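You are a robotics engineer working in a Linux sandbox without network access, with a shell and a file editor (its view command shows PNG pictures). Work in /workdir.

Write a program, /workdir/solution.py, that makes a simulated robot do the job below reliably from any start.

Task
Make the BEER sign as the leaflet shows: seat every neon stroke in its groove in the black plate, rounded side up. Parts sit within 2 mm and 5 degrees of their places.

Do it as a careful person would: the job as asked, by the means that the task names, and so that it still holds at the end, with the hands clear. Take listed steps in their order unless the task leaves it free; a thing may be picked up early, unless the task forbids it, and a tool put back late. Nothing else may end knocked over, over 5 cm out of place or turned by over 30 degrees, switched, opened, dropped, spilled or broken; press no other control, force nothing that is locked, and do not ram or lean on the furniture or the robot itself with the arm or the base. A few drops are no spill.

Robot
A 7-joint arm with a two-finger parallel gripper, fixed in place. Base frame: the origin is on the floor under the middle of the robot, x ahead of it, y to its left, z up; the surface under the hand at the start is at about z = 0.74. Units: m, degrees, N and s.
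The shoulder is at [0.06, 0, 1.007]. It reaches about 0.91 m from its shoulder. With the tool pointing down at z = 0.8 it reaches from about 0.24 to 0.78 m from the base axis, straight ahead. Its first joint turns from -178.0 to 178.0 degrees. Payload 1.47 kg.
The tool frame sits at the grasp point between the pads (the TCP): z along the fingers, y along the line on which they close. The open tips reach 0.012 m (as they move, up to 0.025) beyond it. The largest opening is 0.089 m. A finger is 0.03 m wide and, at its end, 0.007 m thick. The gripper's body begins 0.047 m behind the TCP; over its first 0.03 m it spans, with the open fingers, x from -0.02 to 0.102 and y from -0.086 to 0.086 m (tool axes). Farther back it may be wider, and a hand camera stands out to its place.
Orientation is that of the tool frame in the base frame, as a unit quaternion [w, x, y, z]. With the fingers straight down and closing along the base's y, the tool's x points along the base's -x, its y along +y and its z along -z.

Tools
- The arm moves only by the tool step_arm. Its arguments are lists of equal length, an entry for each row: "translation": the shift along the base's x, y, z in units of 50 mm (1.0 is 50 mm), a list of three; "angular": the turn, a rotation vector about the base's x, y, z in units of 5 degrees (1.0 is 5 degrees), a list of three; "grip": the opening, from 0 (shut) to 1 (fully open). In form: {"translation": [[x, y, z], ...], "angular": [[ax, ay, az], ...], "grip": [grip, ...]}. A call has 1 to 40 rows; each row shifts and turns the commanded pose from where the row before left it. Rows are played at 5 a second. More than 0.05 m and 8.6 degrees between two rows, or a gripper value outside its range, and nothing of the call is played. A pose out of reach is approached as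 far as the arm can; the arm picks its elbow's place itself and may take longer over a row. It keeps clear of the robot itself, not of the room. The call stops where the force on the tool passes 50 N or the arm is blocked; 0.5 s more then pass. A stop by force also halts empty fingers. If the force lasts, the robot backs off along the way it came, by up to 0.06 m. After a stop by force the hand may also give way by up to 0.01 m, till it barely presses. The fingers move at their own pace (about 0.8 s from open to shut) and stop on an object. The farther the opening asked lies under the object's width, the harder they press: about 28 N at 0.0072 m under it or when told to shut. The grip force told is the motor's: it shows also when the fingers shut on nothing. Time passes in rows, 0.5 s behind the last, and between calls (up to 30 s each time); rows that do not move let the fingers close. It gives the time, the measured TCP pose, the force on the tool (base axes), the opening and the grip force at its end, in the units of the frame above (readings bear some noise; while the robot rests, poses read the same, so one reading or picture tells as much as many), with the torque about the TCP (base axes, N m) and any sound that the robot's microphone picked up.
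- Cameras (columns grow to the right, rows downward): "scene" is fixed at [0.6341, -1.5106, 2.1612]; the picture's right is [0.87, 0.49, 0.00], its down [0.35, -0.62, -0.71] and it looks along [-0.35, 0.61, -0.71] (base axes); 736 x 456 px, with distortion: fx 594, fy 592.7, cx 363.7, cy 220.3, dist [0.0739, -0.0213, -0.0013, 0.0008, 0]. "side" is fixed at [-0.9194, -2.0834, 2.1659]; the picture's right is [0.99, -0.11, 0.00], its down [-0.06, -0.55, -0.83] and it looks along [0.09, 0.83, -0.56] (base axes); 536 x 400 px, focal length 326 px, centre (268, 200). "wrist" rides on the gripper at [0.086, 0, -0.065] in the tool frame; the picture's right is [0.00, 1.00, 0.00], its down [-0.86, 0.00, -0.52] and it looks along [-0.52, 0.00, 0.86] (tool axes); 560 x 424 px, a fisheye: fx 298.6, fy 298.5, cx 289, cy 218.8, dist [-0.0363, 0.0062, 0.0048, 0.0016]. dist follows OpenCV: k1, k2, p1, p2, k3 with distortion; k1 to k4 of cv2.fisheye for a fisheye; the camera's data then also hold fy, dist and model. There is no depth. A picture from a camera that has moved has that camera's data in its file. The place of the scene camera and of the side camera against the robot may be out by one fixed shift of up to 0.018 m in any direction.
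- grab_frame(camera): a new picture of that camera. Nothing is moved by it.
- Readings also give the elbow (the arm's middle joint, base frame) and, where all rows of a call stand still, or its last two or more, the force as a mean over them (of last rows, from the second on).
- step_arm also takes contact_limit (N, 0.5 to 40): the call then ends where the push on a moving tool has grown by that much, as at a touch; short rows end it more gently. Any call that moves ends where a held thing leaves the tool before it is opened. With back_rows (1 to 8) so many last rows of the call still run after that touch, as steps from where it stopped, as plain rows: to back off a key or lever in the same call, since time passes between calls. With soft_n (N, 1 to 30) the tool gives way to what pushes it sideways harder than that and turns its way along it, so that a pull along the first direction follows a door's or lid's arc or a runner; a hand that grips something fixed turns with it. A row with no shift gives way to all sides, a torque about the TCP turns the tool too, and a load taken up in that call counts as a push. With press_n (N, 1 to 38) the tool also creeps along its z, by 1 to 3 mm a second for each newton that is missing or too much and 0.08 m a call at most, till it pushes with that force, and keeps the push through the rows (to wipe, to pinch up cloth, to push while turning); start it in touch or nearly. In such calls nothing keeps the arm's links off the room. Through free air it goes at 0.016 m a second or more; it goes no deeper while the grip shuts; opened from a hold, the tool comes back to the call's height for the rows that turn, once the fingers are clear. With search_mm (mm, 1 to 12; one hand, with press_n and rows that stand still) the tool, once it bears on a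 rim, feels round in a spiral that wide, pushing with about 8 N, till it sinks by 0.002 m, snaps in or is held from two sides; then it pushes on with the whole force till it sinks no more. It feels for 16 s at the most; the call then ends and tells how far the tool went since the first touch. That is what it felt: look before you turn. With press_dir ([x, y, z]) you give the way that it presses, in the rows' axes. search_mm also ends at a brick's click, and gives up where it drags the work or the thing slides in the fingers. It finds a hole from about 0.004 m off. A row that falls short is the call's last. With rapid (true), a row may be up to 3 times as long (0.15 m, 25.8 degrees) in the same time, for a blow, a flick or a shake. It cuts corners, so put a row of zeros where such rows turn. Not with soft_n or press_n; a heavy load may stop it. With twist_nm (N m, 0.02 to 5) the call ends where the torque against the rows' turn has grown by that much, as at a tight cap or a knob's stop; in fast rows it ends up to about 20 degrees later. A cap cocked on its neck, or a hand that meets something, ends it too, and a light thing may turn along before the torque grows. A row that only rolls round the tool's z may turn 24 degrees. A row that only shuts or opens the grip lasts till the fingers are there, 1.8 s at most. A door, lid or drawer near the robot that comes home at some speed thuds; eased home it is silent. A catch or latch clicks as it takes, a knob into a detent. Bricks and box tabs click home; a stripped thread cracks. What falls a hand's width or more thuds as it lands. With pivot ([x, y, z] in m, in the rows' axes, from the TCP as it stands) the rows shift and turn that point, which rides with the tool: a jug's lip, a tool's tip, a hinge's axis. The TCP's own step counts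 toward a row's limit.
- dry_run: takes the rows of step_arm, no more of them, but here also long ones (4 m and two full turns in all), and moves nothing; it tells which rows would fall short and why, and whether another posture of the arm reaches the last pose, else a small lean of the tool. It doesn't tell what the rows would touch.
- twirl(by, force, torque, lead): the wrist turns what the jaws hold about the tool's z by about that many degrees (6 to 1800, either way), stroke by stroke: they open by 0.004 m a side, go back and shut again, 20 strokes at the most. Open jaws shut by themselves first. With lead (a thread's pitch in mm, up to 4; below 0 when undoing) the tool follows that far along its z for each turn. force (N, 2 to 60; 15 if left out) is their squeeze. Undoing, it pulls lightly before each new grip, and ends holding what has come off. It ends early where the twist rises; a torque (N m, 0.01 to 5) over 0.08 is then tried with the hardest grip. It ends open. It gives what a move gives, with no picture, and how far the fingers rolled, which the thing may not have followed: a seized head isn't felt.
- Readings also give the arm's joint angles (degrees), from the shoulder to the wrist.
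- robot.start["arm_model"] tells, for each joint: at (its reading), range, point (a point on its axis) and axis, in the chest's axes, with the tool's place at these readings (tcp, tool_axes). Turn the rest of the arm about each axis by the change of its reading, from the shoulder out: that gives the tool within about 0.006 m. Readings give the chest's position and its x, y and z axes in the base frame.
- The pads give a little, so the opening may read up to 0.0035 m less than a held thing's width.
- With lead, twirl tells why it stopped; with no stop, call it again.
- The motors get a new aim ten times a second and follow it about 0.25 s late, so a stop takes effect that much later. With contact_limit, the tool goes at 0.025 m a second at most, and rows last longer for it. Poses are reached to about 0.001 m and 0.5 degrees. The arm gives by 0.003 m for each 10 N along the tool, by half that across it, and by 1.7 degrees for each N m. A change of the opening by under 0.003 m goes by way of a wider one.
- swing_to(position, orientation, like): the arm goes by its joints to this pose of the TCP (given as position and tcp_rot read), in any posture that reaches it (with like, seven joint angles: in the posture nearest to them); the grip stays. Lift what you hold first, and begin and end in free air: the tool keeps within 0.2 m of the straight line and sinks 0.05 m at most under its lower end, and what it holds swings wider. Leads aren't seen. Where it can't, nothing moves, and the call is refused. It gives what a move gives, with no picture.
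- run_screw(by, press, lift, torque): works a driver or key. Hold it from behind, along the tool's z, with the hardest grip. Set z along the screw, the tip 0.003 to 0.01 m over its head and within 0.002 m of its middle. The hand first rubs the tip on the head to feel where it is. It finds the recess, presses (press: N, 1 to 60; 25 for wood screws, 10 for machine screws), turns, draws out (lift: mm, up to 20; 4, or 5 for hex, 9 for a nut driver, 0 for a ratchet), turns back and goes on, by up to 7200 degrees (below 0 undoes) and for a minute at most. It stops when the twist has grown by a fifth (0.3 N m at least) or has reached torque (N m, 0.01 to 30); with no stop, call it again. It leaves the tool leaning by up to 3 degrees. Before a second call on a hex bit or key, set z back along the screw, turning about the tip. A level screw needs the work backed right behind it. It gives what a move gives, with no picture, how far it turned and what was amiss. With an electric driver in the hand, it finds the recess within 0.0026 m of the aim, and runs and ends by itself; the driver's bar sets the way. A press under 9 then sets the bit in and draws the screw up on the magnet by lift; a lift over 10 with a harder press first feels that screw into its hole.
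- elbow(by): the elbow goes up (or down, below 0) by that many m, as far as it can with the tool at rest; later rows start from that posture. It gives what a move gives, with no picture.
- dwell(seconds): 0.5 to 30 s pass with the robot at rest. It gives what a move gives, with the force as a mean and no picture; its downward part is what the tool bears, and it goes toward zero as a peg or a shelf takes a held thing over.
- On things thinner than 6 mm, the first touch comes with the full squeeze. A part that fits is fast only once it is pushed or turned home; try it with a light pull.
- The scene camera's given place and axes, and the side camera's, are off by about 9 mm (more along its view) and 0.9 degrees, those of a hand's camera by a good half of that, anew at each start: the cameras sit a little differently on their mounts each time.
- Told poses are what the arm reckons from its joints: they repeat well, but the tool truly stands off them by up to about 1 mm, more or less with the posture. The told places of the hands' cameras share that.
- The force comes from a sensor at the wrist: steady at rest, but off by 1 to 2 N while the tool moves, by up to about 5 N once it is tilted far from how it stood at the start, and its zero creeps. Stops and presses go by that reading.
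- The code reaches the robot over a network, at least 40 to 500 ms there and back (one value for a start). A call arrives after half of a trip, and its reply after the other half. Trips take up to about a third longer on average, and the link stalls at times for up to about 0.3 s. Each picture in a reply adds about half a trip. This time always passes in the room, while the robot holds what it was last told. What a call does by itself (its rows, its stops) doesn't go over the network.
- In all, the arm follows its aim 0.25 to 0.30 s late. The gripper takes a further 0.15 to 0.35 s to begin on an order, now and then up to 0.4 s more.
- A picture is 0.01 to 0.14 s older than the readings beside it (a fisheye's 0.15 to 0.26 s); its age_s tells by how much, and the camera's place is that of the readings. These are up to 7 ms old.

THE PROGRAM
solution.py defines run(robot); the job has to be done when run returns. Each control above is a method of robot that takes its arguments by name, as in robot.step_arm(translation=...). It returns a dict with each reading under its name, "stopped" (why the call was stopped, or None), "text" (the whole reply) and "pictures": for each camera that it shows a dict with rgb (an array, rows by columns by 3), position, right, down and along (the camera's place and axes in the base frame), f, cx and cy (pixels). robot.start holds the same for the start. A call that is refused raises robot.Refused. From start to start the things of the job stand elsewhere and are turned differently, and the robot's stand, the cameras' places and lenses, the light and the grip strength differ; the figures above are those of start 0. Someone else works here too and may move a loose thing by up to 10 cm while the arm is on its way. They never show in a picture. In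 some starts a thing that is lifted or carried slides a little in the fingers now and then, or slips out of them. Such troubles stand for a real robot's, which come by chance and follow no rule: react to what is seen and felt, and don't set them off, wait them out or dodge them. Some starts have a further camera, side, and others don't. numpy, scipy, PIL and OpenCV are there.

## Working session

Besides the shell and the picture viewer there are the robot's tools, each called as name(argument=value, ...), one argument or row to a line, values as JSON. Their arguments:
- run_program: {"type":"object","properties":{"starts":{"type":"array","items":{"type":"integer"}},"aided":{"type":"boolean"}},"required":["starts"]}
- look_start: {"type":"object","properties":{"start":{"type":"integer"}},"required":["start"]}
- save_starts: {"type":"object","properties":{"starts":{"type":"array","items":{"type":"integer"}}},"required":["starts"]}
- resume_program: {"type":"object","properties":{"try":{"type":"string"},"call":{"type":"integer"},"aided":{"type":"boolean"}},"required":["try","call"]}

Start 0 reads:
t: 0.0
position: [0.2822, -0.3495, 0.9916]
tcp_rot: [0.0, -0.001, 1.0, 0.0]
ft_force: [0.0, 0.0, 0.0]
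wrist_torque: [0.0, 0.0, 0.0]
grip_width: 0.0887
grasp_force: 0.0
joint angles: [-57.5, -11.5, 0.0, 125.1, 0.0, 66.4, 122.4]
elbow: [0.0559, 0.006, 1.3051]
chest position: [-0.0001, -0.0, 1.0069]
chest axes: [[1.0, 0.0004, 0.0], [-0.0004, 1.0, 0.0], [0.0, 0.0, 1.0]]
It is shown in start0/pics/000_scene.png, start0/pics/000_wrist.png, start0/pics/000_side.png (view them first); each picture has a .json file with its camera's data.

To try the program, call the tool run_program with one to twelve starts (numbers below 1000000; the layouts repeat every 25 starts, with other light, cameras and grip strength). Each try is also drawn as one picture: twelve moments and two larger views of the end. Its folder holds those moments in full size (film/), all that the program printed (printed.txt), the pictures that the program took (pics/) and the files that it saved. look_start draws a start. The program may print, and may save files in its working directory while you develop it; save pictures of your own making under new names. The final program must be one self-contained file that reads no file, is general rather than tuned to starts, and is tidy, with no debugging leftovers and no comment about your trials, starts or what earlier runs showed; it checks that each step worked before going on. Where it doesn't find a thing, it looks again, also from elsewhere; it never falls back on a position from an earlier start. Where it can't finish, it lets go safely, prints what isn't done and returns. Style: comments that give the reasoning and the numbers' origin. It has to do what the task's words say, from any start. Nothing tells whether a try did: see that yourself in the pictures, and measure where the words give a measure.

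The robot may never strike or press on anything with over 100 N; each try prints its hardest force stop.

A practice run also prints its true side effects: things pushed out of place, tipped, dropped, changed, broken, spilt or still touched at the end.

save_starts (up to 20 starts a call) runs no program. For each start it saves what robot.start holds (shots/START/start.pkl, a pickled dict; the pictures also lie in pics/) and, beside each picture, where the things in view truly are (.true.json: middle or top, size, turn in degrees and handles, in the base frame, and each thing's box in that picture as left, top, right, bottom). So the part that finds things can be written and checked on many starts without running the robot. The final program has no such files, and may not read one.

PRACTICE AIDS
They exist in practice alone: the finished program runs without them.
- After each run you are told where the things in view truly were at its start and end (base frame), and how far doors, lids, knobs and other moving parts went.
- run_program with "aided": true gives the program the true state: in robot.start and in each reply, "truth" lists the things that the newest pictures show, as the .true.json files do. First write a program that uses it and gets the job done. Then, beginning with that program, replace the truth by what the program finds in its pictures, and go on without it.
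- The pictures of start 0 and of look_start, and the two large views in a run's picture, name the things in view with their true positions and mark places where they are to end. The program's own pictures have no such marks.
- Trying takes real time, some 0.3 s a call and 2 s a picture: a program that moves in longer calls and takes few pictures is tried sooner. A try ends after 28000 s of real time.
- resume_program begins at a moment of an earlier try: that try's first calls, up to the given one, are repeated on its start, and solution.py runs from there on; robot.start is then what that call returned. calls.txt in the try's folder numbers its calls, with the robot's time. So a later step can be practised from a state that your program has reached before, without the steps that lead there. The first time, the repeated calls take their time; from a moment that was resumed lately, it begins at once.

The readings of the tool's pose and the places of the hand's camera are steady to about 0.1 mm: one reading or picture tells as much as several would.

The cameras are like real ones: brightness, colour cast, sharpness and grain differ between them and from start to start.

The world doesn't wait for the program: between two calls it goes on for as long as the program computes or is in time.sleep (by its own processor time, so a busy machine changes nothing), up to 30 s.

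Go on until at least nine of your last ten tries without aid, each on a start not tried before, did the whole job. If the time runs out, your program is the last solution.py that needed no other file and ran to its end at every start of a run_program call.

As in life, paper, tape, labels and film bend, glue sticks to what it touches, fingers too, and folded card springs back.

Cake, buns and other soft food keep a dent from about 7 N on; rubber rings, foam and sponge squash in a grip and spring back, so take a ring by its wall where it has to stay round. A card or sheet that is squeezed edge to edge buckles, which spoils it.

```bash
cd /workdir; ls -laR . | head -50; cat start0/pics/*.json; nproc; free -g; python3 -c "import cv2,sys,scipy,numpy;print(cv2.__version__,sys.version,scipy.__version__,numpy.__version__)"
```

```text
.:
total 16
drwxr-xr-x  4 agent agent 4096 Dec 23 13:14 .
drwxr-xr-x 22 root  root  4096 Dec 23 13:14 ..
drwxr-xr-x  2 agent agent 4096 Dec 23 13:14 pics
drwxr-xr-x  3 agent agent 4096 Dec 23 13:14 start0

./pics:
total 8
drwxr-xr-x 2 agent agent 4096 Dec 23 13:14 .
drwxr-xr-x 4 agent agent 4096 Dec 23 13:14 ..

./start0:
total 12
drwxr-xr-x 3 agent agent 4096 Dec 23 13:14 .
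drwxr-xr-x 4 agent agent 4096 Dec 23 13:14 ..
drwxr-xr-x 2 agent agent 4096 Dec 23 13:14 pics

./start0/pics:
total 1208
drwxr-xr-x 2 agent agent   4096 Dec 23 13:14 .
drwxr-xr-x 3 agent agent   4096 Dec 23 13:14 ..
-rw-r--r-- 1 agent agent    277 Jan  1  1970 000_scene.json
-rw-r--r-- 1 agent agent 459735 Jan  1  1970 000_scene.png
-rw-r--r-- 1 agent agent    199 Jan  1  1970 000_side.json
-rw-r--r-- 1 agent agent 356522 Jan  1  1970 000_side.png
-rw-r--r-- 1 agent agent    274 Jan  1  1970 000_wrist.json
-rw-r--r-- 1 agent agent 393207 Jan  1  1970 000_wrist.png
{"position": [0.6341, -1.5106, 2.1612], "right": [0.8711, 0.4911, 0.0], "down": [0.3481, -0.6176, -0.7053], "along": [-0.3463, 0.6144, -0.7089], "f": 594.0, "cx": 363.7, "cy": 220.3, "fy": 592.7, "dist": [0.0739, -0.0213, -0.0013, 0.0008, 0], "model": "radial", "age_s": 0.045}{"position": [-0.9194, -2.0834, 2.1659], "right": [0.9944, -0.1061, 0.0], "down": [-0.059, -0.5532, -0.8309], "along": [0.0882, 0.8262, -0.5564], "f": 326.4, "cx": 268.0, "cy": 200.0, "age_s": 0.082}{"position": [0.1966, -0.3479, 1.0563], "right": [-0.0002, 1.0, -0.0005], "down": [0.8557, 0.0005, 0.5175], "along": [0.5175, -0.0003, -0.8557], "f": 298.6, "cx": 289.0, "cy": 218.8, "fy": 298.5, "dist": [-0.0363, 0.0062, 0.0048, 0.0016], "model": "fisheye", "age_s": 0.195}2
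               total        used        free      shared  buff/cache   available
Mem:               3           0           3           0           0           3
Swap:              0           0           0
4.12.0 3.13.15 (main, Aug  5 2026, 12:25:43) [GCC 15.3.0] 1.16.1 2.3.5
```

View /workdir/start0/pics/000_scene.png

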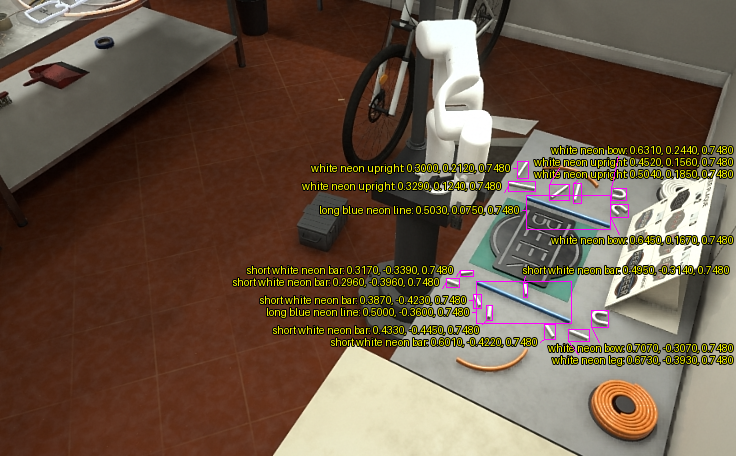

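View /workdir/start0/pics/000_wrist.png

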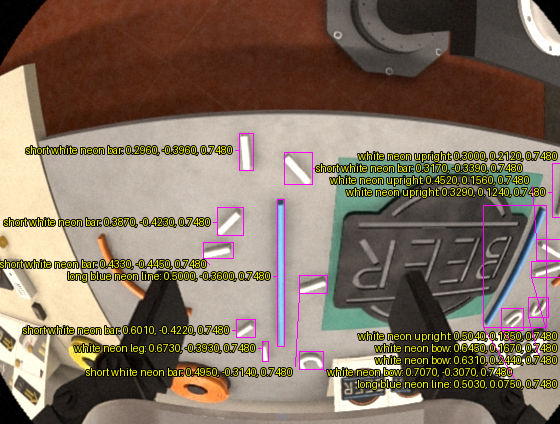

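View /workdir/start0/pics/000_side.png

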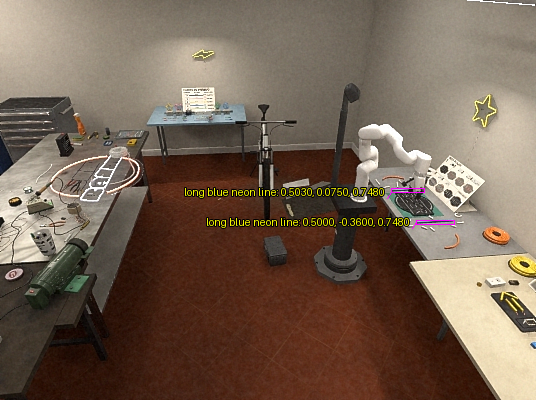

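save_starts(
  starts=[0,1,2,3,4,5,6,7,8,9,10,11],
)

```text
shots/0: start.pkl, pics/000_scene.true.json, pics/000_wrist.true.json, pics/000_side.true.json
shots/1: start.pkl, pics/000_scene.true.json, pics/000_wrist.true.json, pics/000_side.true.json
shots/2: start.pkl, pics/000_scene.true.json, pics/000_wrist.true.json, pics/000_side.true.json
shots/3: start.pkl, pics/000_scene.true.json, pics/000_wrist.true.json, pics/000_side.true.json
shots/4: start.pkl, pics/000_scene.true.json, pics/000_wrist.true.json, pics/000_side.true.json
shots/5: start.pkl, pics/000_scene.true.json, pics/000_wrist.true.json, pics/000_side.true.json
shots/6: start.pkl, pics/000_scene.true.json, pics/000_wrist.true.json, pics/000_side.true.json
shots/7: start.pkl, pics/000_scene.true.json, pics/000_wrist.true.json, pics/000_side.true.json
shots/8: start.pkl, pics/000_scene.true.json, pics/000_wrist.true.json, pics/000_side.true.json
shots/9: start.pkl, pics/000_scene.true.json, pics/000_wrist.true.json, pics/000_side.true.json
shots/10: start.pkl, pics/000_scene.true.json, pics/000_wrist.true.json, pics/000_side.true.json
shots/11: start.pkl, pics/000_scene.true.json, pics/000_wrist.true.json, pics/000_side.true.json
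```

```bash
cd /workdir; ls shots/0/pics; cat shots/0/pics/000_scene.true.json; echo; python3 -c "
import pickle
s=pickle.load(open('shots/0/start.pkl','rb'))
for k,v in s.items():
    if k=='pictures':
        for c,p in v.items(): print(c,{a:(b if a!='rgb' else b.shape) for a,b in p.items()})
    else: print(k,repr(v))
"
```

```text
000_scene.json
000_scene.png
000_scene.true.json
000_side.json
000_side.png
000_side.true.json
000_wrist.json
000_wrist.png
000_wrist.true.json
{"time_s": 0.0, "things": [{"name": "white neon upright", "centre": [0.329, 0.124, 0.748], "size": [0.09, 0.008, 0.016], "yaw": -169.0, "tilt": 0, "foot_top_z": [0.74, 0.756], "box": [508, 181, 535, 191]}, {"name": "white neon upright", "centre": [0.504, 0.185, 0.748], "size": [0.09, 0.008, 0.016], "yaw": -83.0, "tilt": 0, "foot_top_z": [0.74, 0.756], "box": [573, 183, 581, 203]}, {"name": "white neon upright", "centre": [0.3, 0.212, 0.748], "size": [0.09, 0.008, 0.016], "yaw": 88.0, "tilt": 0, "foot_top_z": [0.74, 0.756], "box": [517, 161, 528, 178]}, {"name": "white neon upright", "centre": [0.452, 0.156, 0.748], "size": [0.09, 0.008, 0.016], "yaw": -110.0, "tilt": 0, "foot_top_z": [0.74, 0.756], "box": [549, 184, 569, 200]}, {"name": "white neon bow", "centre": [0.645, 0.167, 0.748], "size": [0.041, 0.043, 0.016], "yaw": 147.0, "tilt": 0, "foot_top_z": [0.74, 0.756], "box": [610, 204, 628, 217]}, {"name": "white neon bow", "centre": [0.631, 0.244, 0.748], "size": [0.041, 0.043, 0.016], "yaw": 7.0, "tilt": 0, "foot_top_z": [0.74, 0.756], "box": [611, 188, 626, 200]}, {"name": "white neon bow", "centre": [0.707, -0.307, 0.748], "size": [0.041, 0.043, 0.016], "yaw": -164.0, "tilt": 0, "foot_top_z": [0.74, 0.756], "box": [591, 310, 608, 327]}, {"name": "short white neon bar", "centre": [0.433, -0.445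, 0.748], "size": [0.038, 0.008, 0.016], "yaw": 106.0, "tilt": 0, "foot_top_z": [0.74, 0.756], "box": [486, 305, 492, 320]}, {"name": "short white neon bar", "centre": [0.601, -0.422, 0.748], "size": [0.038, 0.008, 0.016], "yaw": -44.0, "tilt": 0, "foot_top_z": [0.74, 0.756], "box": [544, 324, 555, 339]}, {"name": "short white neon bar", "centre": [0.387, -0.423, 0.748], "size": [0.038, 0.008, 0.016], "yaw": 136.0, "tilt": 0, "foot_top_z": [0.74, 0.756], "box": [473, 294, 481, 308]}, {"name": "short white neon bar", "centre": [0.495, -0.314, 0.748], "size": [0.038, 0.008, 0.016], "yaw": -65.0, "tilt": 0, "foot_top_z": [0.74, 0.756], "box": [523, 283, 527, 297]}, {"name": "short white neon bar", "centre": [0.317, -0.339, 0.748], "size": [0.038, 0.008, 0.016], "yaw": 41.0, "tilt": 0, "foot_top_z": [0.74, 0.756], "box": [460, 270, 473, 276]}, {"name": "short white neon bar", "centre": [0.296, -0.396, 0.748], "size": [0.038, 0.008, 0.016], "yaw": 2.0, "tilt": 0, "foot_top_z": [0.74, 0.756], "box": [446, 278, 459, 287]}, {"name": "white neon leg", "centre": [0.673, -0.393, 0.748], "size": [0.05, 0.008, 0.016], "yaw": -179.0, "tilt": 0, "foot_top_z": [0.74, 0.756], "box": [568, 329, 589, 341]}, {"name": "long blue neon line", "centre": [0.503, 0.075, 0.748], "size": [0.28, 0.008, 0.016], "yaw": 0.0, "tilt": 0, "foot_top_z": [0.74, 0.756], "box": [526, 195, 610, 229]}, {"name": "long blue neon line", "centre": [0.5, -0.36, 0.748], "size": [0.28, 0.008, 0.016], "yaw": 0.0, "tilt": 0, "foot_top_z": [0.74, 0.756], "box": [476, 281, 571, 323]}]}
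stopped None
text 't: 0.0\nposition: [0.2822, -0.3495, 0.9916]\ntcp_rot: [0.0, -0.001, 1.0, 0.0]\nft_force: [0.0, 0.0, 0.0]\nwrist_torque: [0.0, 0.0, 0.0]\ngrip_width: 0.0887\ngrasp_force: 0.0\njoint angles: [-57.5, -11.5, 0.0, 125.1, 0.0, 66.4, 122.4]\nelbow: [0.0559, 0.006, 1.3051]\nchest position: [-0.0001, -0.0, 1.0069]\nchest axes: [[1.0, 0.0004, 0.0], [-0.0004, 1.0, 0.0], [0.0, 0.0, 1.0]]'
t 0.0
position [0.2822, -0.3495, 0.9916]
tcp_rot [0.0, -0.001, 1.0, 0.0]
ft_force [0.0, 0.0, 0.0]
wrist_torque [0.0, 0.0, 0.0]
grip_width 0.0887
grasp_force 0.0
joint angles [-57.5, -11.5, 0.0, 125.1, 0.0, 66.4, 122.4]
elbow [0.0559, 0.006, 1.3051]
chest position [-0.0001, -0.0, 1.0069]
chest axes [[1.0, 0.0004, 0.0], [-0.0004, 1.0, 0.0], [0.0, 0.0, 1.0]]
scene {'position': array([ 0.6341, -1.5106,  2.1612]), 'right': array([0.8711, 0.4911, 0.    ]), 'down': array([ 0.3481, -0.6176, -0.7053]), 'along': array([-0.3463,  0.6144, -0.7089]), 'f': 594.0, 'cx': 363.7, 'cy': 220.3, 'fy': 592.7, 'dist': array([ 0.0739, -0.0213, -0.0013,  0.0008,  0.    ]), 'model': 'radial', 'age_s': 0.045, 'rgb': (456, 736, 3)}
wrist {'position': array([ 0.1966, -0.3479,  1.0563]), 'right': array([-2.e-04,  1.e+00, -5.e-04]), 'down': array([8.557e-01, 5.000e-04, 5.175e-01]), 'along': array([ 5.175e-01, -3.000e-04, -8.557e-01]), 'f': 298.6, 'cx': 289.0, 'cy': 218.8, 'fy': 298.5, 'dist': array([-0.0363,  0.0062,  0.0048,  0.0016]), 'model': 'fisheye', 'age_s': 0.195, 'rgb': (424, 560, 3)}
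side {'position': array([-0.9194, -2.0834,  2.1659]), 'right': array([ 0.9944, -0.1061,  0.    ]), 'down': array([-0.059 , -0.5532, -0.8309]), 'along': array([ 0.0882,  0.8262, -0.5564]), 'f': 326.4, 'cx': 268.0, 'cy': 200.0, 'age_s': 0.082, 'rgb': (400, 536, 3)}
arm_model {'at': [-57.53, -11.47, -0.05, 125.1, -0.01, 66.36, 122.39], 'range': [[-175.0, 175.0], [-116.0, 118.0], [-175.0, 175.0], [-3.0, 181.0], [-175.0, 175.0], [-95.0, 178.0], [-175.0, 175.0]], 'point': [[0.06, 0.0, 0.0], [0.06, 0.0, 0.0], [0.0287, 0.0492, 0.2871], [0.0563, 0.0057, 0.2976], [0.2412, -0.2854, 0.2313], [0.2412, -0.2854, 0.2313], [0.282, -0.3495, 0.1343]], 'axis': [[0.0, 0.0, 1.0], [0.8437, 0.5368, 0.0], [-0.1068, 0.1678, 0.98], [0.8441, 0.5362, 0.0002], [0.4913, -0.7733, -0.4009], [0.8441, 0.5362, 0.0], [0.0001, 0.0, -1.0]], 'slides': [False, False, False, False, False, False, False], 'tcp': [0.282, -0.3495, -0.0155], 'tool_axes': [[-1.0, -0.0006, -0.0001], [-0.0006, 1.0, 0.0], [0.0001, 0.0, -1.0]]}
```

save_starts(
  starts=[12,13,14],
)

```text
shots/12: start.pkl, pics/000_scene.true.json, pics/000_wrist.true.json, pics/000_side.true.json
shots/13: start.pkl, pics/000_scene.true.json, pics/000_wrist.true.json, pics/000_side.true.json
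shots/14: start.pkl, pics/000_scene.true.json, pics/000_wrist.true.json, pics/000_side.true.json
```

```bash
cd /workdir; mkdir -p v; python3 -c "
import cv2,numpy as np
for cam in ['scene','wrist']:
  for k in range(2):
    ims=[cv2.imread(f'shots/{i}/pics/000_{cam}.png') for i in range(k*6,k*6+6)]
    print([i.shape for i in ims])
    h,w=ims[0].shape[:2]
    ims=[cv2.resize(i,(w,h)) for i in ims]
    cv2.imwrite(f'v/{cam}{k}.png',np.vstack([np.hstack(ims[j*2:j*2+2]) for j in range(3)]) if cam=='scene' else np.vstack([np.hstack(ims[j*3:j*3+3]) for j in range(2)]))
import json,pickle
for i in range(15):
    s=pickle.load(open(f'shots/{i}/start.pkl','rb'))
    d={}
    for c in ['scene','wrist','side']:
        for t in json.load(open(f'shots/{i}/pics/000_{c}.true.json'))['things']:
            d[(t['name'],tuple(t['centre']))]=t
    P=np.array([t['centre'] for t in d.values()])
    print(i,s['position'],s['tcp_rot'],s['chest position'],len(d),P.min(0),P.max(0),set((t['name'][-5:],tuple(t['size']),t['tilt']) for t in d.values()))
"
```

```text
[(456, 736, 3), (456, 736, 3), (456, 736, 3), (456, 736, 3), (456, 736, 3), (456, 736, 3)]
[(456, 736, 3), (456, 736, 3), (456, 736, 3), (456, 736, 3), (456, 736, 3), (456, 736, 3)]
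[(424, 560, 3), (424, 560, 3), (424, 560, 3), (424, 560, 3), (424, 560, 3), (424, 560, 3)]
[(424, 560, 3), (424, 560, 3), (424, 560, 3), (424, 560, 3), (424, 560, 3), (424, 560, 3)]
0 [0.2822, -0.3495, 0.9916] [0.0, -0.001, 1.0, 0.0] [-0.0001, -0.0, 1.0069] 16 [ 0.296 -0.445  0.748] [0.707 0.244 0.748] {(' line', (0.28, 0.008, 0.016), 0), ('n bar', (0.038, 0.008, 0.016), 0), ('right', (0.09, 0.008, 0.016), 0), ('n leg', (0.05, 0.008, 0.016), 0), ('n bow', (0.041, 0.043, 0.016), 0)}
1 [0.4535, 0.0918, 1.05] [0.0, 0.0, 1.0, 0.0] [-0.0001, -0.0001, 1.0071] 16 [ 0.292 -0.427  0.748] [0.728 0.417 0.748] {(' line', (0.28, 0.008, 0.016), 0), ('n bar', (0.038, 0.008, 0.016), 0), ('right', (0.09, 0.008, 0.016), 0), ('n leg', (0.05, 0.008, 0.016), 0), ('n bow', (0.041, 0.043, 0.016), 0)}
2 [0.4084, 0.3443, 1.0269] [0.0, 0.0, 1.0, 0.0] [-0.0, 0.0001, 1.0069] 16 [ 0.25  -0.4    0.748] [0.611 0.551 0.748] {(' line', (0.28, 0.008, 0.016), 0), ('n bar', (0.038, 0.008, 0.016), 0), ('right', (0.09, 0.008, 0.016), 0), ('n arc', (0.199, 0.051, 0.016), 0), ('n leg', (0.05, 0.008, 0.016), 0), ('n bow', (0.041, 0.043, 0.016), 0)}
3 [0.3121, 0.3033, 0.9885] [0.0, -0.001, 1.0, 0.0] [0.0, -0.0001, 1.0069] 16 [ 0.269 -0.413  0.748] [0.681 0.379 0.748] {(' line', (0.28, 0.008, 0.016), 0), ('n bar', (0.038, 0.008, 0.016), 0), ('right', (0.09, 0.008, 0.016), 0), ('n leg', (0.05, 0.008, 0.016), 0), ('n bow', (0.041, 0.043, 0.016), 0)}
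4 [0.3785, 0.0994, 1.0732] [-0.001, 0.0, 1.0, -0.001] [0.0, 0.0001, 1.0072] 16 [ 0.419 -0.542  0.748] [0.778 0.509 0.748] {(' line', (0.28, 0.008, 0.016), 0), ('n bar', (0.038, 0.008, 0.016), 0), ('right', (0.09, 0.008, 0.016), 0), ('n leg', (0.05, 0.008, 0.016), 0), ('n bow', (0.041, 0.043, 0.016), 0)}
5 [0.3382, 0.1257, 0.9793] [0.0, 0.0, 1.0, 0.0] [-0.0001, -0.0, 1.0069] 16 [ 0.277 -0.344  0.748] [0.652 0.538 0.748] {(' line', (0.28, 0.008, 0.016), 0), ('n bar', (0.038, 0.008, 0.016), 0), ('right', (0.09, 0.008, 0.016), 0), ('n leg', (0.05, 0.008, 0.016), 0), ('n bow', (0.041, 0.043, 0.016), 0)}
6 [0.4163, 0.2017, 1.0687] [0.0, 0.0, 1.0, 0.0] [-0.0001, 0.0002, 1.007] 16 [ 0.056 -0.126  0.748] [0.84  0.698 0.748] {(' line', (0.28, 0.008, 0.016), 0), ('n bar', (0.038, 0.008, 0.016), 0), ('right', (0.09, 0.008, 0.016), 0), ('n leg', (0.05, 0.008, 0.016), 0), ('n bow', (0.041, 0.043, 0.016), 0)}
7 [0.4335, 0.3122, 1.0358] [0.0, 0.001, 1.0, 0.0] [-0.0001, -0.0, 1.0069] 16 [0.102 0.007 0.748] [0.795 0.783 0.748] {(' line', (0.28, 0.008, 0.016), 0), ('n bar', (0.038, 0.008, 0.016), 0), ('right', (0.09, 0.008, 0.016), 0), ('n leg', (0.05, 0.008, 0.016), 0), ('n bow', (0.041, 0.043, 0.016), 0)}
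8 [0.4819, 0.0928, 1.0073] [-0.001, 0.0, 1.0, 0.0] [0.0002, 0.0002, 1.007] 16 [ 0.286 -0.489  0.748] [0.735 0.401 0.748] {(' line', (0.28, 0.008, 0.016), 0), ('n bar', (0.038, 0.008, 0.016), 0), ('right', (0.09, 0.008, 0.016), 0), ('n leg', (0.05, 0.008, 0.016), 0), ('n bow', (0.041, 0.043, 0.016), 0)}
9 [0.4288, -0.0028, 1.06] [0.0, -0.001, 1.0, 0.0] [0.0, -0.0, 1.0071] 16 [ 0.223 -0.377  0.748] [0.72  0.617 0.748] {(' line', (0.28, 0.008, 0.016), 0), ('n bar', (0.038, 0.008, 0.016), 0), ('right', (0.09, 0.008, 0.016), 0), ('n leg', (0.05, 0.008, 0.016), 0), ('n bow', (0.041, 0.043, 0.016), 0)}
10 [0.2119, 0.438, 1.0834] [0.0, 0.0, 1.0, 0.0] [-0.0001, 0.0, 1.0069] 16 [0.091 0.012 0.748] [0.849 0.698 0.748] {(' line', (0.28, 0.008, 0.016), 0), ('n bar', (0.038, 0.008, 0.016), 0), ('right', (0.09, 0.008, 0.016), 0), ('n leg', (0.05, 0.008, 0.016), 0), ('n bow', (0.041, 0.043, 0.016), 0)}
11 [0.4586, 0.0614, 0.9864] [0.0, 0.0, 1.0, 0.0] [-0.0001, 0.0003, 1.007] 16 [ 0.062 -0.095  0.748] [0.771 0.689 0.748] {(' line', (0.28, 0.008, 0.016), 0), ('n bar', (0.038, 0.008, 0.016), 0), ('right', (0.09, 0.008, 0.016), 0), ('n leg', (0.05, 0.008, 0.016), 0), ('n bow', (0.041, 0.043, 0.016), 0)}
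12 [0.2632, 0.4389, 0.9992] [0.0, 0.0, 1.0, 0.0] [-0.0001, 0.0001, 1.0071] 16 [-0.011  0.006  0.748] [0.742 0.807 0.748] {(' line', (0.28, 0.008, 0.016), 0), ('n bar', (0.038, 0.008, 0.016), 0), ('right', (0.09, 0.008, 0.016), 0), ('n arc', (0.199, 0.051, 0.016), 0), ('n leg', (0.05, 0.008, 0.016), 0), ('n bow', (0.041, 0.043, 0.016), 0)}
13 [0.4453, 0.1276, 1.0306] [0.0, 0.003, 1.0, 0.001] [-0.0, -0.0001, 1.007] 16 [-0.007  0.015  0.748] [0.728 0.682 0.748] {(' line', (0.28, 0.008, 0.016), 0), ('n bar', (0.038, 0.008, 0.016), 0), ('right', (0.09, 0.008, 0.016), 0), ('n leg', (0.05, 0.008, 0.016), 0), ('n bow', (0.041, 0.043, 0.016), 0)}
14 [0.3598, 0.17, 1.0735] [0.0, 0.0, 1.0, 0.0] [-0.0001, 0.0, 1.0071] 16 [ 0.278 -0.478  0.748] [0.677 0.403 0.748] {(' line', (0.28, 0.008, 0.016), 0), ('n bar', (0.038, 0.008, 0.016), 0), ('right', (0.09, 0.008, 0.016), 0), ('n leg', (0.05, 0.008, 0.016), 0), ('n bow', (0.041, 0.043, 0.016), 0)}
```

View /workdir/v/scene0.png

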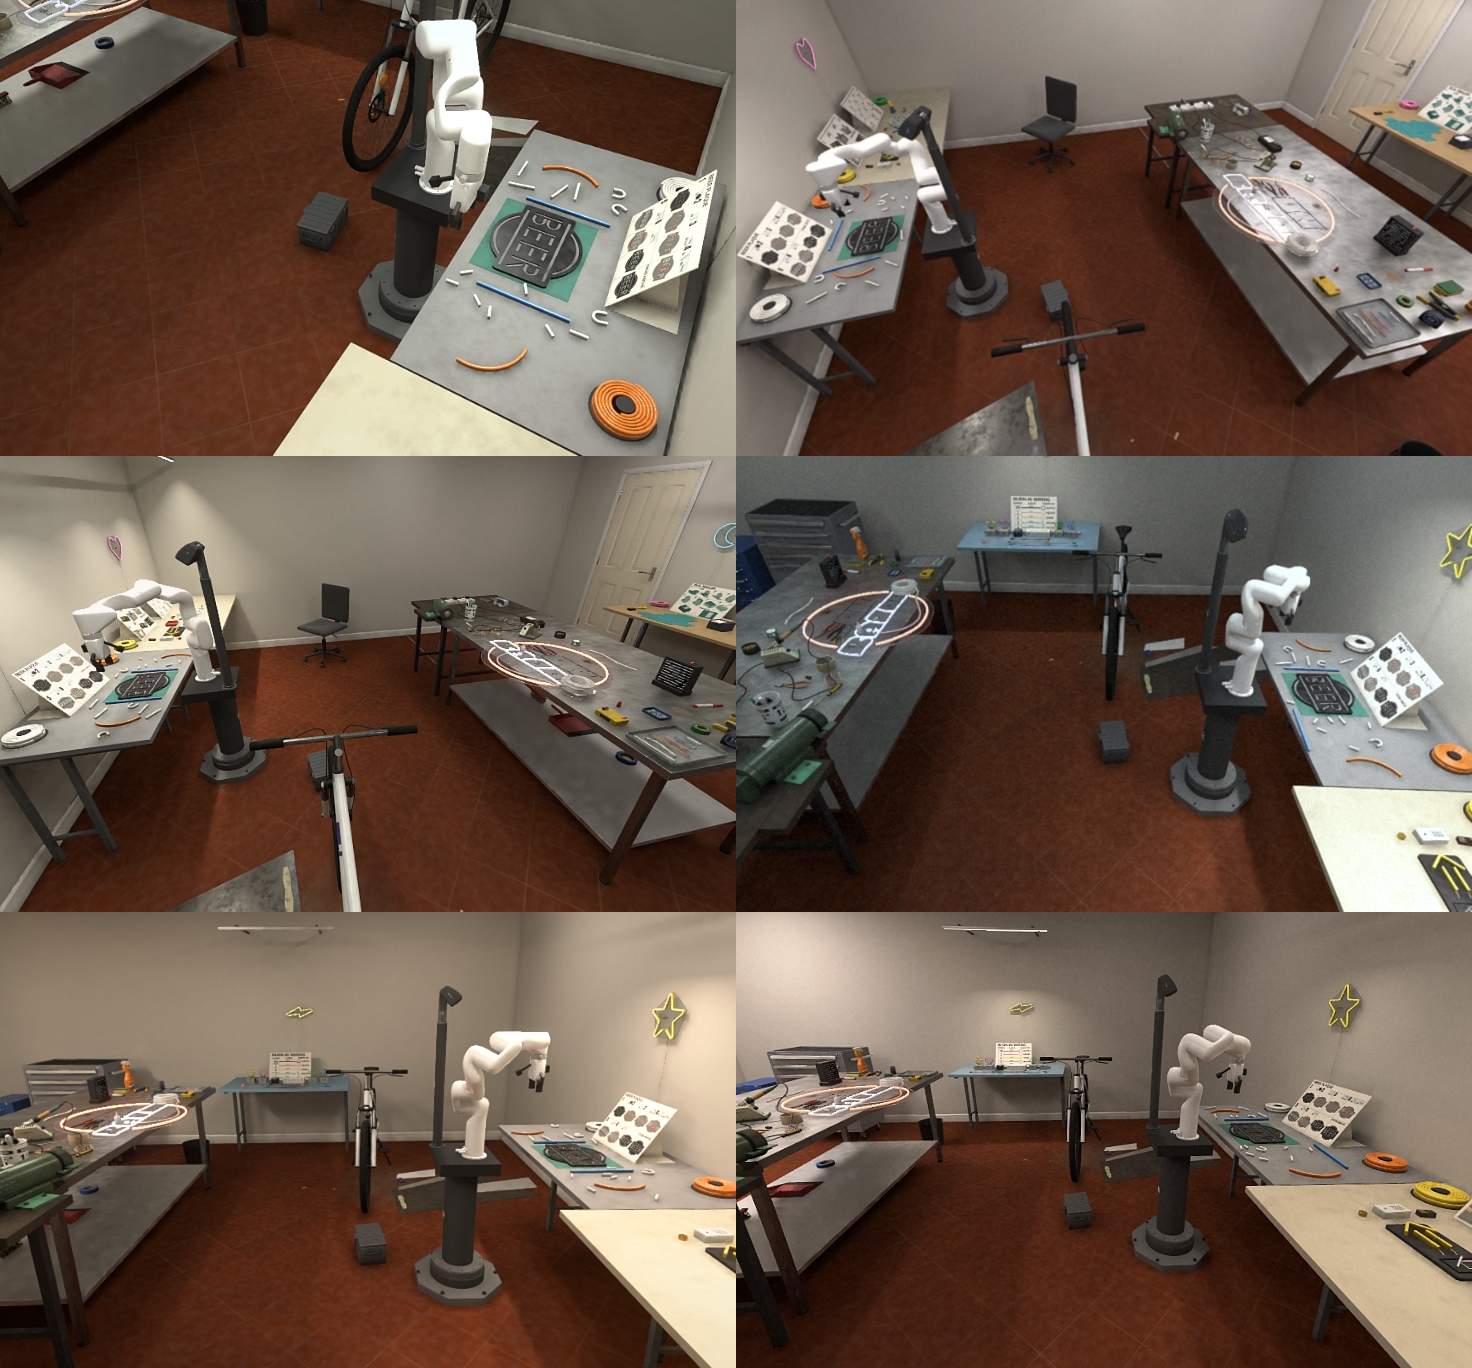

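View /workdir/v/wrist0.png

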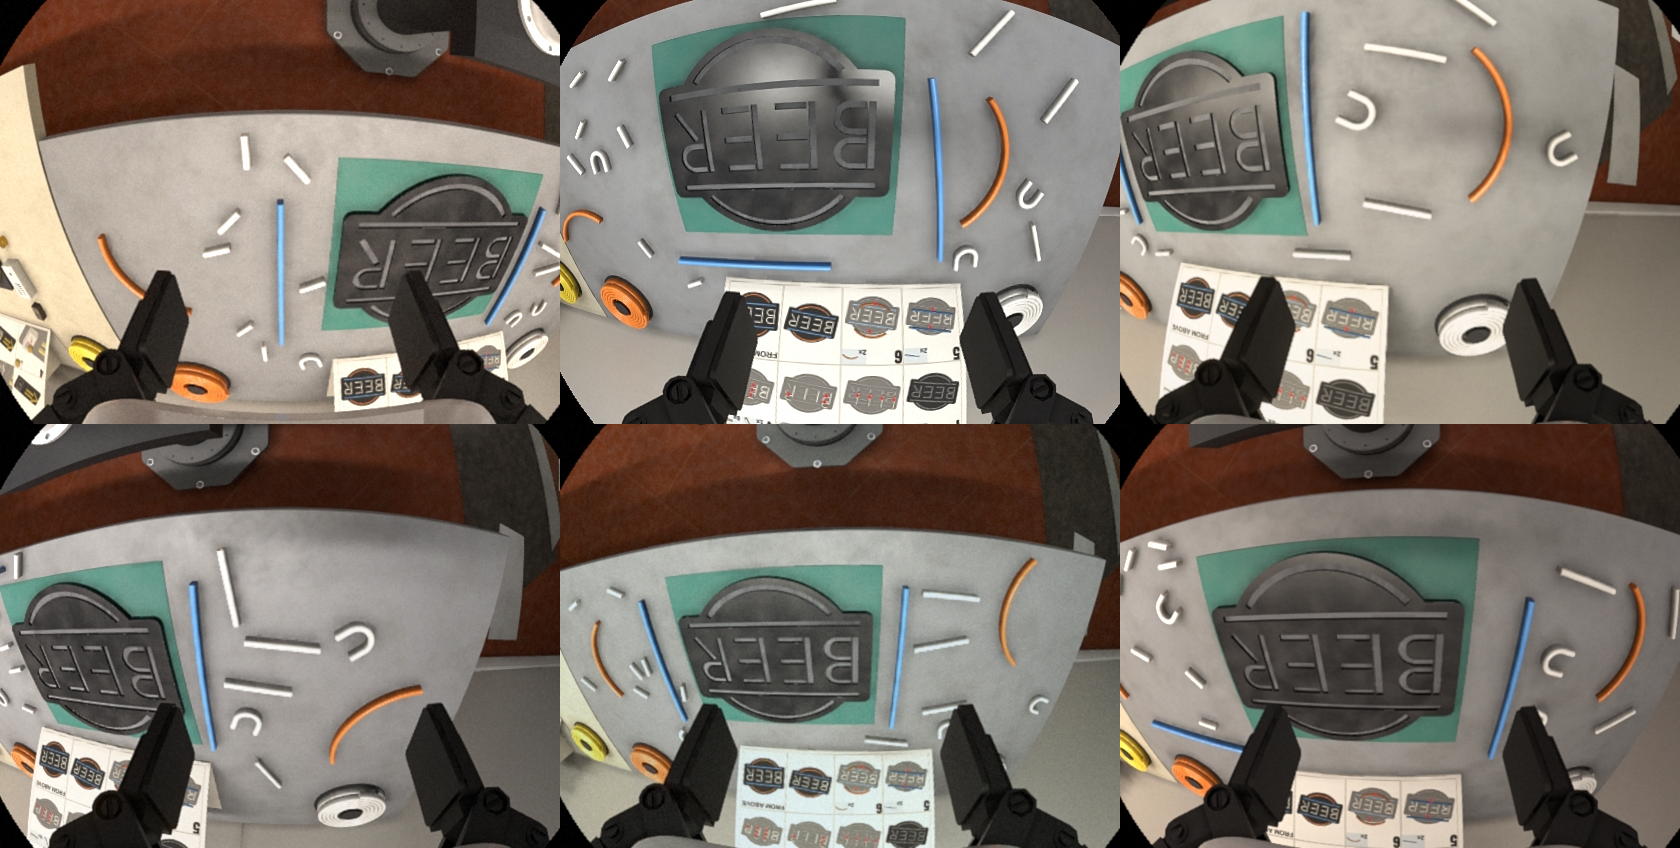

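View /workdir/v/wrist1.png

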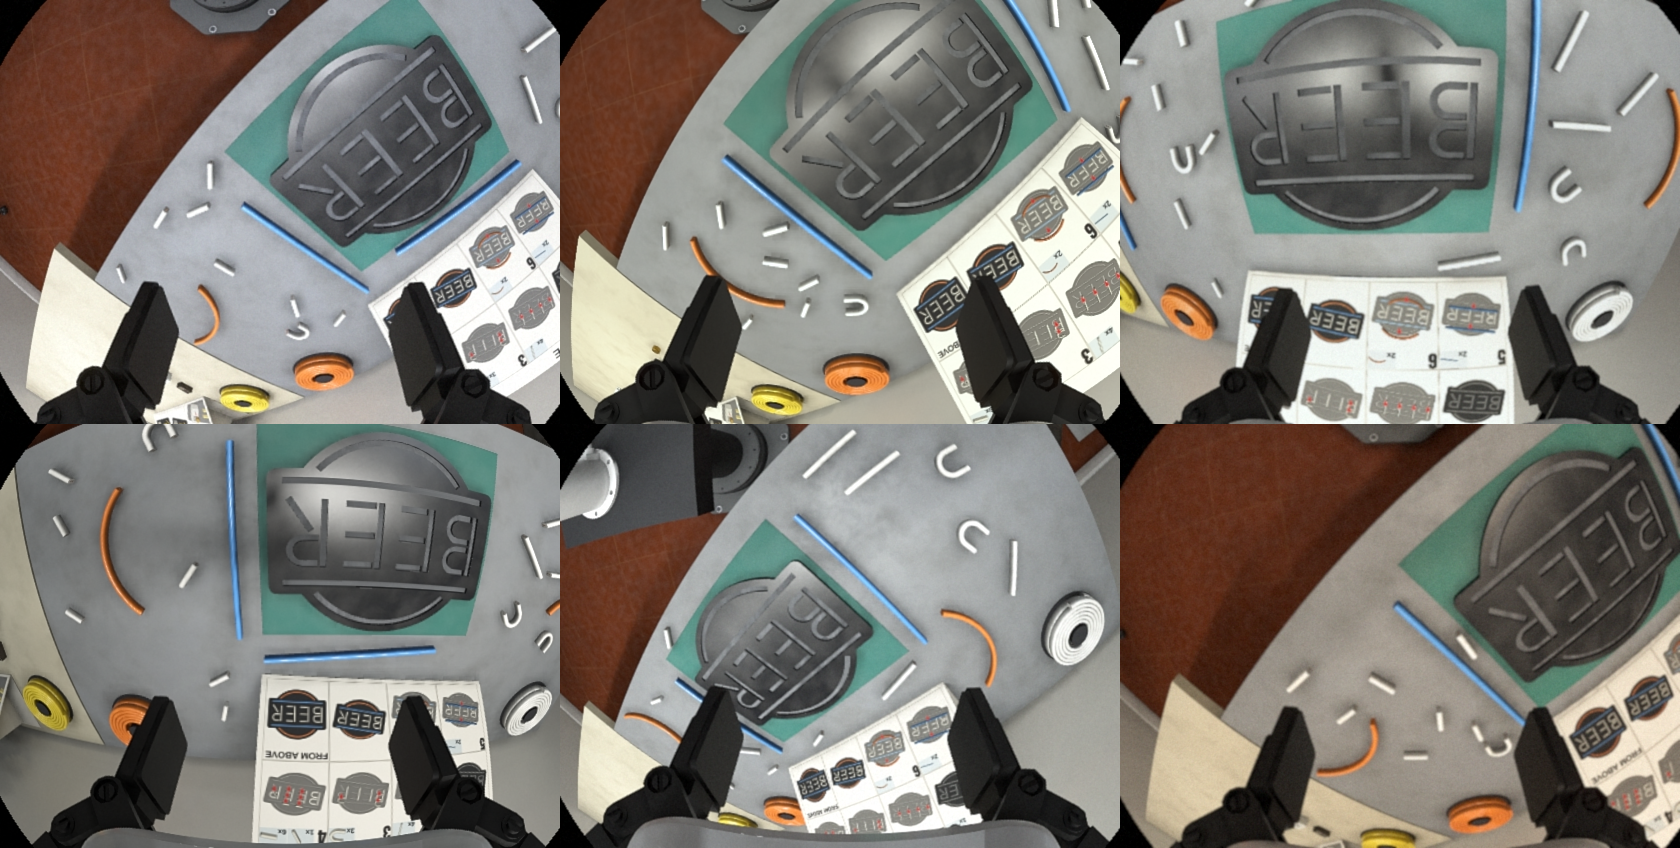

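View /workdir/v/scene1.png

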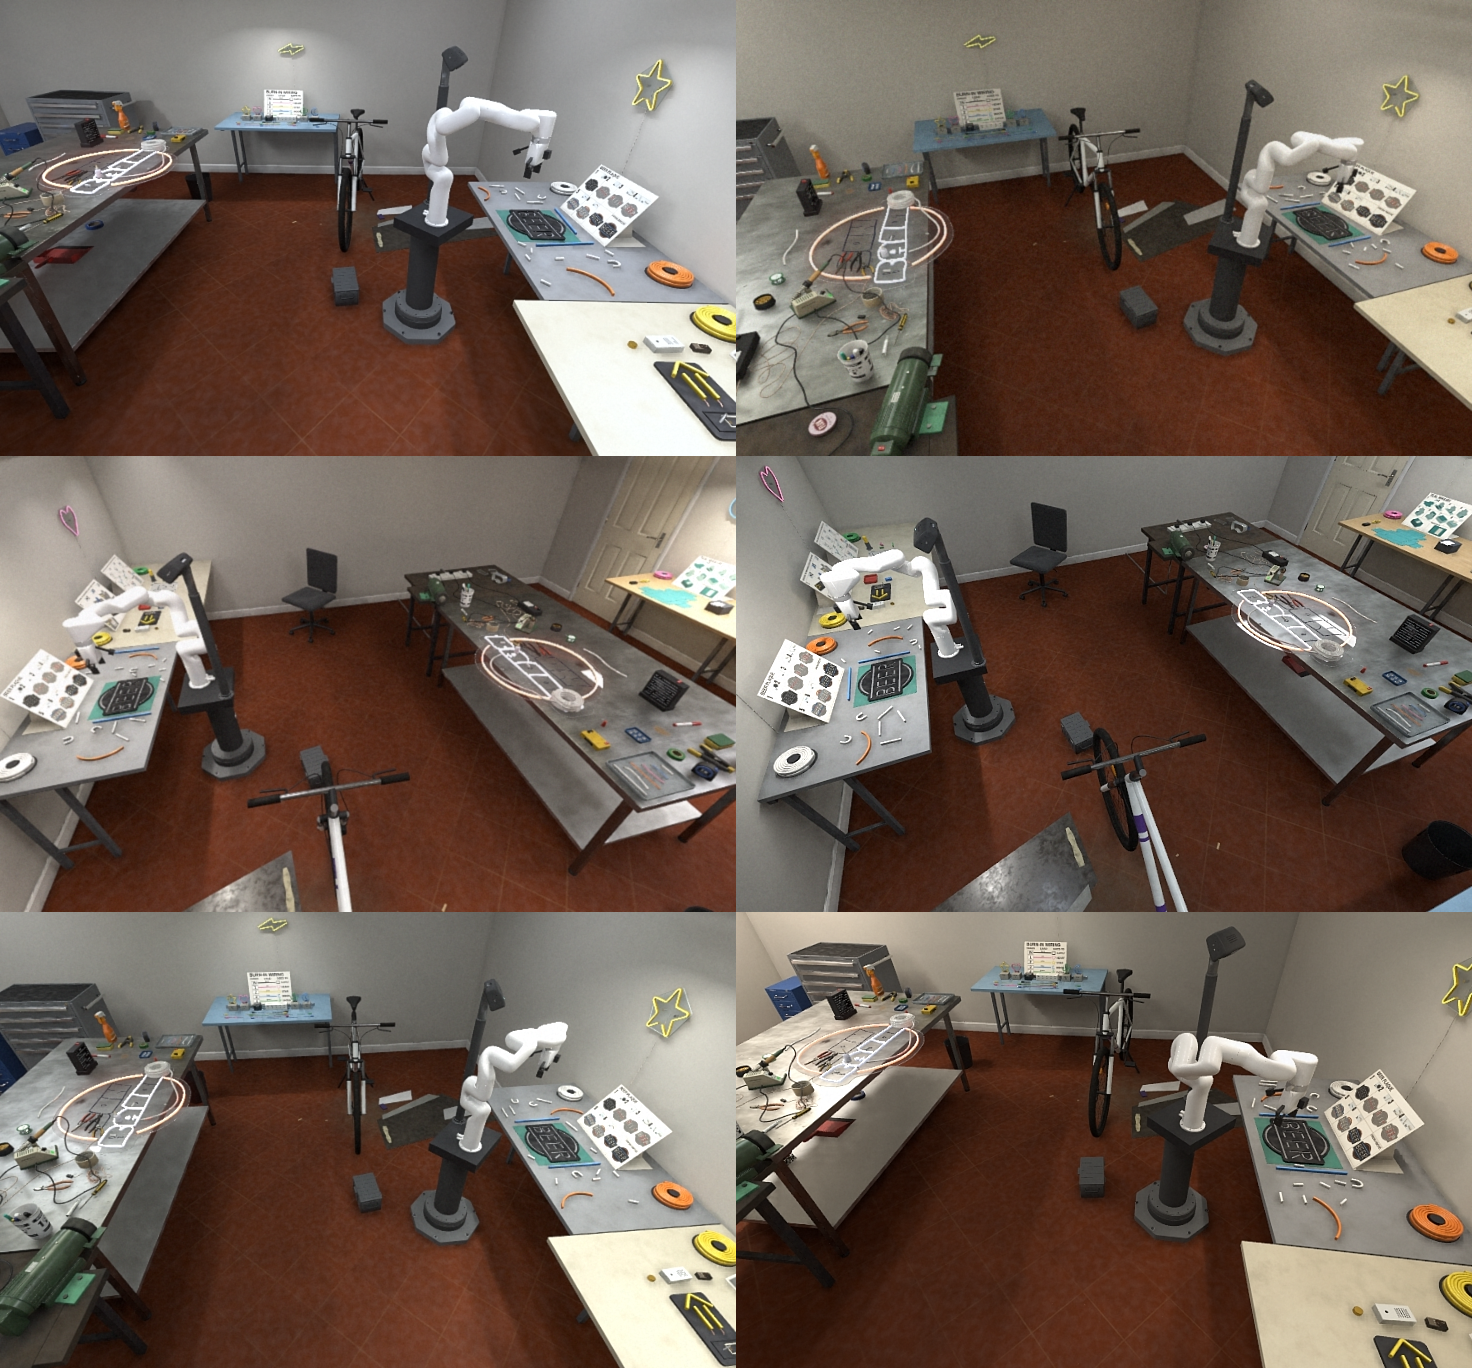

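```bash
cd /workdir; cat > base.py <<'EOF'
import numpy as np, cv2, pickle
from scipy.spatial.transform import Rotation as Rot
def qrot(q): return Rot.from_quat([q[1],q[2],q[3],q[0]]).as_matrix()
DOWN=np.diag([-1.,1,-1])
def Rz(a): return Rot.from_euler('z',a,degrees=True).as_matrix()
def Ry(a): return Rot.from_euler('y',a,degrees=True).as_matrix()
def Rx(a): return Rot.from_euler('x',a,degrees=True).as_matrix()
class Arm:
    def __init__(s,robot):
        s.r=robot; s.last=robot.start; s.p=np.array(s.last['position']); s.R=qrot(s.last['tcp_rot']); s.g=1.0; s.log=[]
    def move(s,p,R=None,g=None,step=0.04,hold=0,**kw):
        R=s.R if R is None else R; g=s.g if g is None else g
        d=np.array(p)-s.p; rv=Rot.from_matrix(R@s.R.T).as_rotvec(degrees=True)
        n=max(1,int(np.ceil(max(np.linalg.norm(d)/step,np.linalg.norm(rv)/8))))
        s.last=s.r.step_arm(translation=[list(d/n/.05)]*n+[[0,0,0]]*hold,angular=[list(rv/n/5)]*n+[[0,0,0]]*hold,grip=[g]*(n+hold),**kw)
        s.p=np.array(p,float); s.R=R; s.g=g
        if s.last['stopped']:
            s.p=np.array(s.last['position']); s.R=qrot(s.last['tcp_rot'])
        return s.last
    def snap(s,tag=''):
        r=s.r.grab_frame(camera='wrist')
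        s.log.append((tag,{k:v for k,v in s.last.items() if k!='pictures'},r))
        return r
EOF
cat base.py > solution.py; cat >> solution.py <<'EOF'
def run(robot):
    a=Arm(robot)
    print(dir(robot))
    print(robot.start.get('truth'))
    def cam(c,yaw,pitch):
        R=Rz(yaw)@Ry(pitch)@DOWN
        r=a.move(np.array(c)-R@np.array([.086,0,-.065]),R,hold=2)
        print('cmd',a.p,r['text'],list(r.keys()),list(r['pictures']))
        r=a.snap(); print(r['text'],list(r.keys())); print(r.get('truth'))
    cam([.55,-.14,1.10],0,-10)
    cam([.62,-.06,1.12],0,-5)
    cam([.62,-.22,1.12],0,-5)
    cam([.48,-.14,1.08],0,31)
    cam([.48,-.14,.98],0,31)
    cam([.48,-.06,.90],0,31)
    cam([.48,-.22,.90],0,31)
    cam([.40,-.06,.86],0,0)
    cam([.40,-.22,.86],0,0)
    cam([.36,-.42,.86],0,0)
    cam([.42,-.5,.96],0,0)
    cam([.56,.167,.96],0,0)
    cam([.56,.167,.86],0,0)
    cam([.4,.25,.92],0,0)
    a.move(a.p,g=0.1,hold=4);a.snap()
    pickle.dump(a.log,open('log.pkl','wb'))
EOF
```

```text
(no output)
```

run_program(
  starts=[0],
  aided=true,
)

```text
start 0: the program ran to its end; ended at 40 s after 30 calls; force stops 0; side effects: none; picture: runs/003_start0/film.png
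truly, at the start (base frame, m): white neon upright middle [0.329, 0.124, 0.748], turned -169.0 degrees; white neon upright middle [0.504, 0.185, 0.748], turned -83.0 degrees; white neon upright middle [0.3, 0.212, 0.748], turned 88.0 degrees; white neon upright middle [0.452, 0.156, 0.748], turned -110.0 degrees; white neon bow middle [0.645, 0.167, 0.748], turned 147.0 degrees; white neon bow middle [0.631, 0.244, 0.748], turned 7.0 degrees; white neon bow middle [0.707, -0.307, 0.748], turned -164.0 degrees; short white neon bar middle [0.433, -0.445, 0.748], turned 106.0 degrees; short white neon bar middle [0.601, -0.422, 0.748], turned -44.0 degrees; short white neon bar middle [0.387, -0.423, 0.748], turned 136.0 degrees; short white neon bar middle [0.495, -0.314, 0.748], turned -65.0 degrees; short white neon bar middle [0.317, -0.339, 0.748], turned 41.0 degrees; short white neon bar middle [0.296, -0.396, 0.748], turned 2.0 degrees; white neon leg middle [0.673, -0.393, 0.748], turned -179.0 degrees; long blue neon line middle [0.503, 0.075, 0.748], turned 0.0 degrees; long blue neon line middle [0.5, -0.36, 0.748], turned 0.0 degrees
truly, at the end (base frame, m): white neon upright middle [0.329, 0.124, 0.748], turned -169.0 degrees; white neon upright middle [0.504, 0.185, 0.748], turned -83.0 degrees; white neon upright middle [0.3, 0.212, 0.748], turned 88.0 degrees; white neon upright middle [0.452, 0.156, 0.748], turned -110.0 degrees; white neon bow middle [0.645, 0.167, 0.748], turned 147.0 degrees; white neon bow middle [0.631, 0.244, 0.748], turned 7.0 degrees; white neon bow middle [0.707, -0.307, 0.748], turned -164.0 degrees; short white neon bar middle [0.433, -0.445, 0.748], turned 106.0 degrees; short white neon bar middle [0.601, -0.422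, 0.748], turned -44.0 degrees; short white neon bar middle [0.387, -0.423, 0.748], turned 136.0 degrees; short white neon bar middle [0.495, -0.314, 0.748], turned -65.0 degrees; short white neon bar middle [0.317, -0.339, 0.748], turned 41.0 degrees; short white neon bar middle [0.296, -0.396, 0.748], turned 2.0 degrees; white neon leg middle [0.673, -0.393, 0.748], turned -179.0 degrees; long blue neon line middle [0.503, 0.075, 0.748], turned 0.0 degrees; long blue neon line middle [0.5, -0.36, 0.748], turned 0.0 degrees
hest position', 'chest axes', 'truth', 'pictures'] []
taken ['stopped', 'text', 'taken', 'truth', 'pictures']
[{'name': 'white neon upright', 'centre': [0.329, 0.124, 0.748], 'size': [0.09, 0.008, 0.016], 'yaw': -169.0, 'tilt': 0, 'foot_top_z': [0.74, 0.756]}, {'name': 'white neon upright', 'centre': [0.504, 0.185, 0.748], 'size': [0.09, 0.008, 0.016], 'yaw': -83.0, 'tilt': 0, 'foot_top_z': [0.74, 0.756]}, {'name': 'white neon upright', 'centre': [0.3, 0.212, 0.748], 'size': [0.09, 0.008, 0.016], 'yaw': 88.0, 'tilt': 0, 'foot_top_z': [0.74, 0.756]}, {'name': 'white neon upright', 'centre': [0.452, 0.156, 0.748], 'size': [0.09, 0.008, 0.016], 'yaw': -110.0, 'tilt': 0, 'foot_top_z': [0.74, 0.756]}, {'name': 'white neon bow', 'centre': [0.645, 0.167, 0.748], 'size': [0.041, 0.043, 0.016], 'yaw': 147.0, 'tilt': 0, 'foot_top_z': [0.74, 0.756]}, {'name': 'white neon bow', 'centre': [0.631, 0.244, 0.748], 'size': [0.041, 0.043, 0.016], 'yaw': 7.0, 'tilt': 0, 'foot_top_z': [0.74, 0.756]}, {'name': 'white neon bow', 'centre': [0.707, -0.307, 0.748], 'size': [0.041, 0.043, 0.016], 'yaw': -164.0, 'tilt': 0, 'foot_top_z': [0.74, 0.756]}, {'name': 'short white neon bar', 'centre': [0.433, -0.445, 0.748], 'size': [0.038, 0.008, 0.016], 'yaw': 106.0, 'tilt': 0, 'foot_top_z':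 [0.74, 0.756]}, {'name': 'short white neon bar', 'centre': [0.601, -0.422, 0.748], 'size': [0.038, 0.008, 0.016], 'yaw': -44.0, 'tilt': 0, 'foot_top_z': [0.74, 0.756]}, {'name': 'short white neon bar', 'centre': [0.387, -0.423, 0.748], 'size': [0.038, 0.008, 0.016], 'yaw': 136.0, 'tilt': 0, 'foot_top_z': [0.74, 0.756]}, {'name': 'short white neon bar', 'centre': [0.495, -0.314, 0.748], 'size': [0.038, 0.008, 0.016], 'yaw': -65.0, 'tilt': 0, 'foot_top_z': [0.74, 0.756]}, {'name': 'short white neon bar', 'centre': [0.317, -0.339, 0.748], 'size': [0.038, 0.008, 0.016], 'yaw': 41.0, 'tilt': 0, 'foot_top_z': [0.74, 0.756]}, {'name': 'short white neon bar', 'centre': [0.296, -0.396, 0.748], 'size': [0.038, 0.008, 0.016], 'yaw': 2.0, 'tilt': 0, 'foot_top_z': [0.74, 0.756]}, {'name': 'white neon leg', 'centre': [0.673, -0.393, 0.748], 'size': [0.05, 0.008, 0.016], 'yaw': -179.0, 'tilt': 0, 'foot_top_z': [0.74, 0.756]}, {'name': 'long blue neon line', 'centre': [0.503, 0.075, 0.748], 'size': [0.28, 0.008, 0.016], 'yaw': 0.0, 'tilt': 0, 'foot_top_z': [0.74, 0.756]}, {'name': 'long blue neon line', 'centre': [0.5, -0.36, 0.748], 'size': [0.28, 0.008, 0.016], 'yaw': 0.0, 'tilt': 0, 'foot_top_z': [0.74, 0.756]}]
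```

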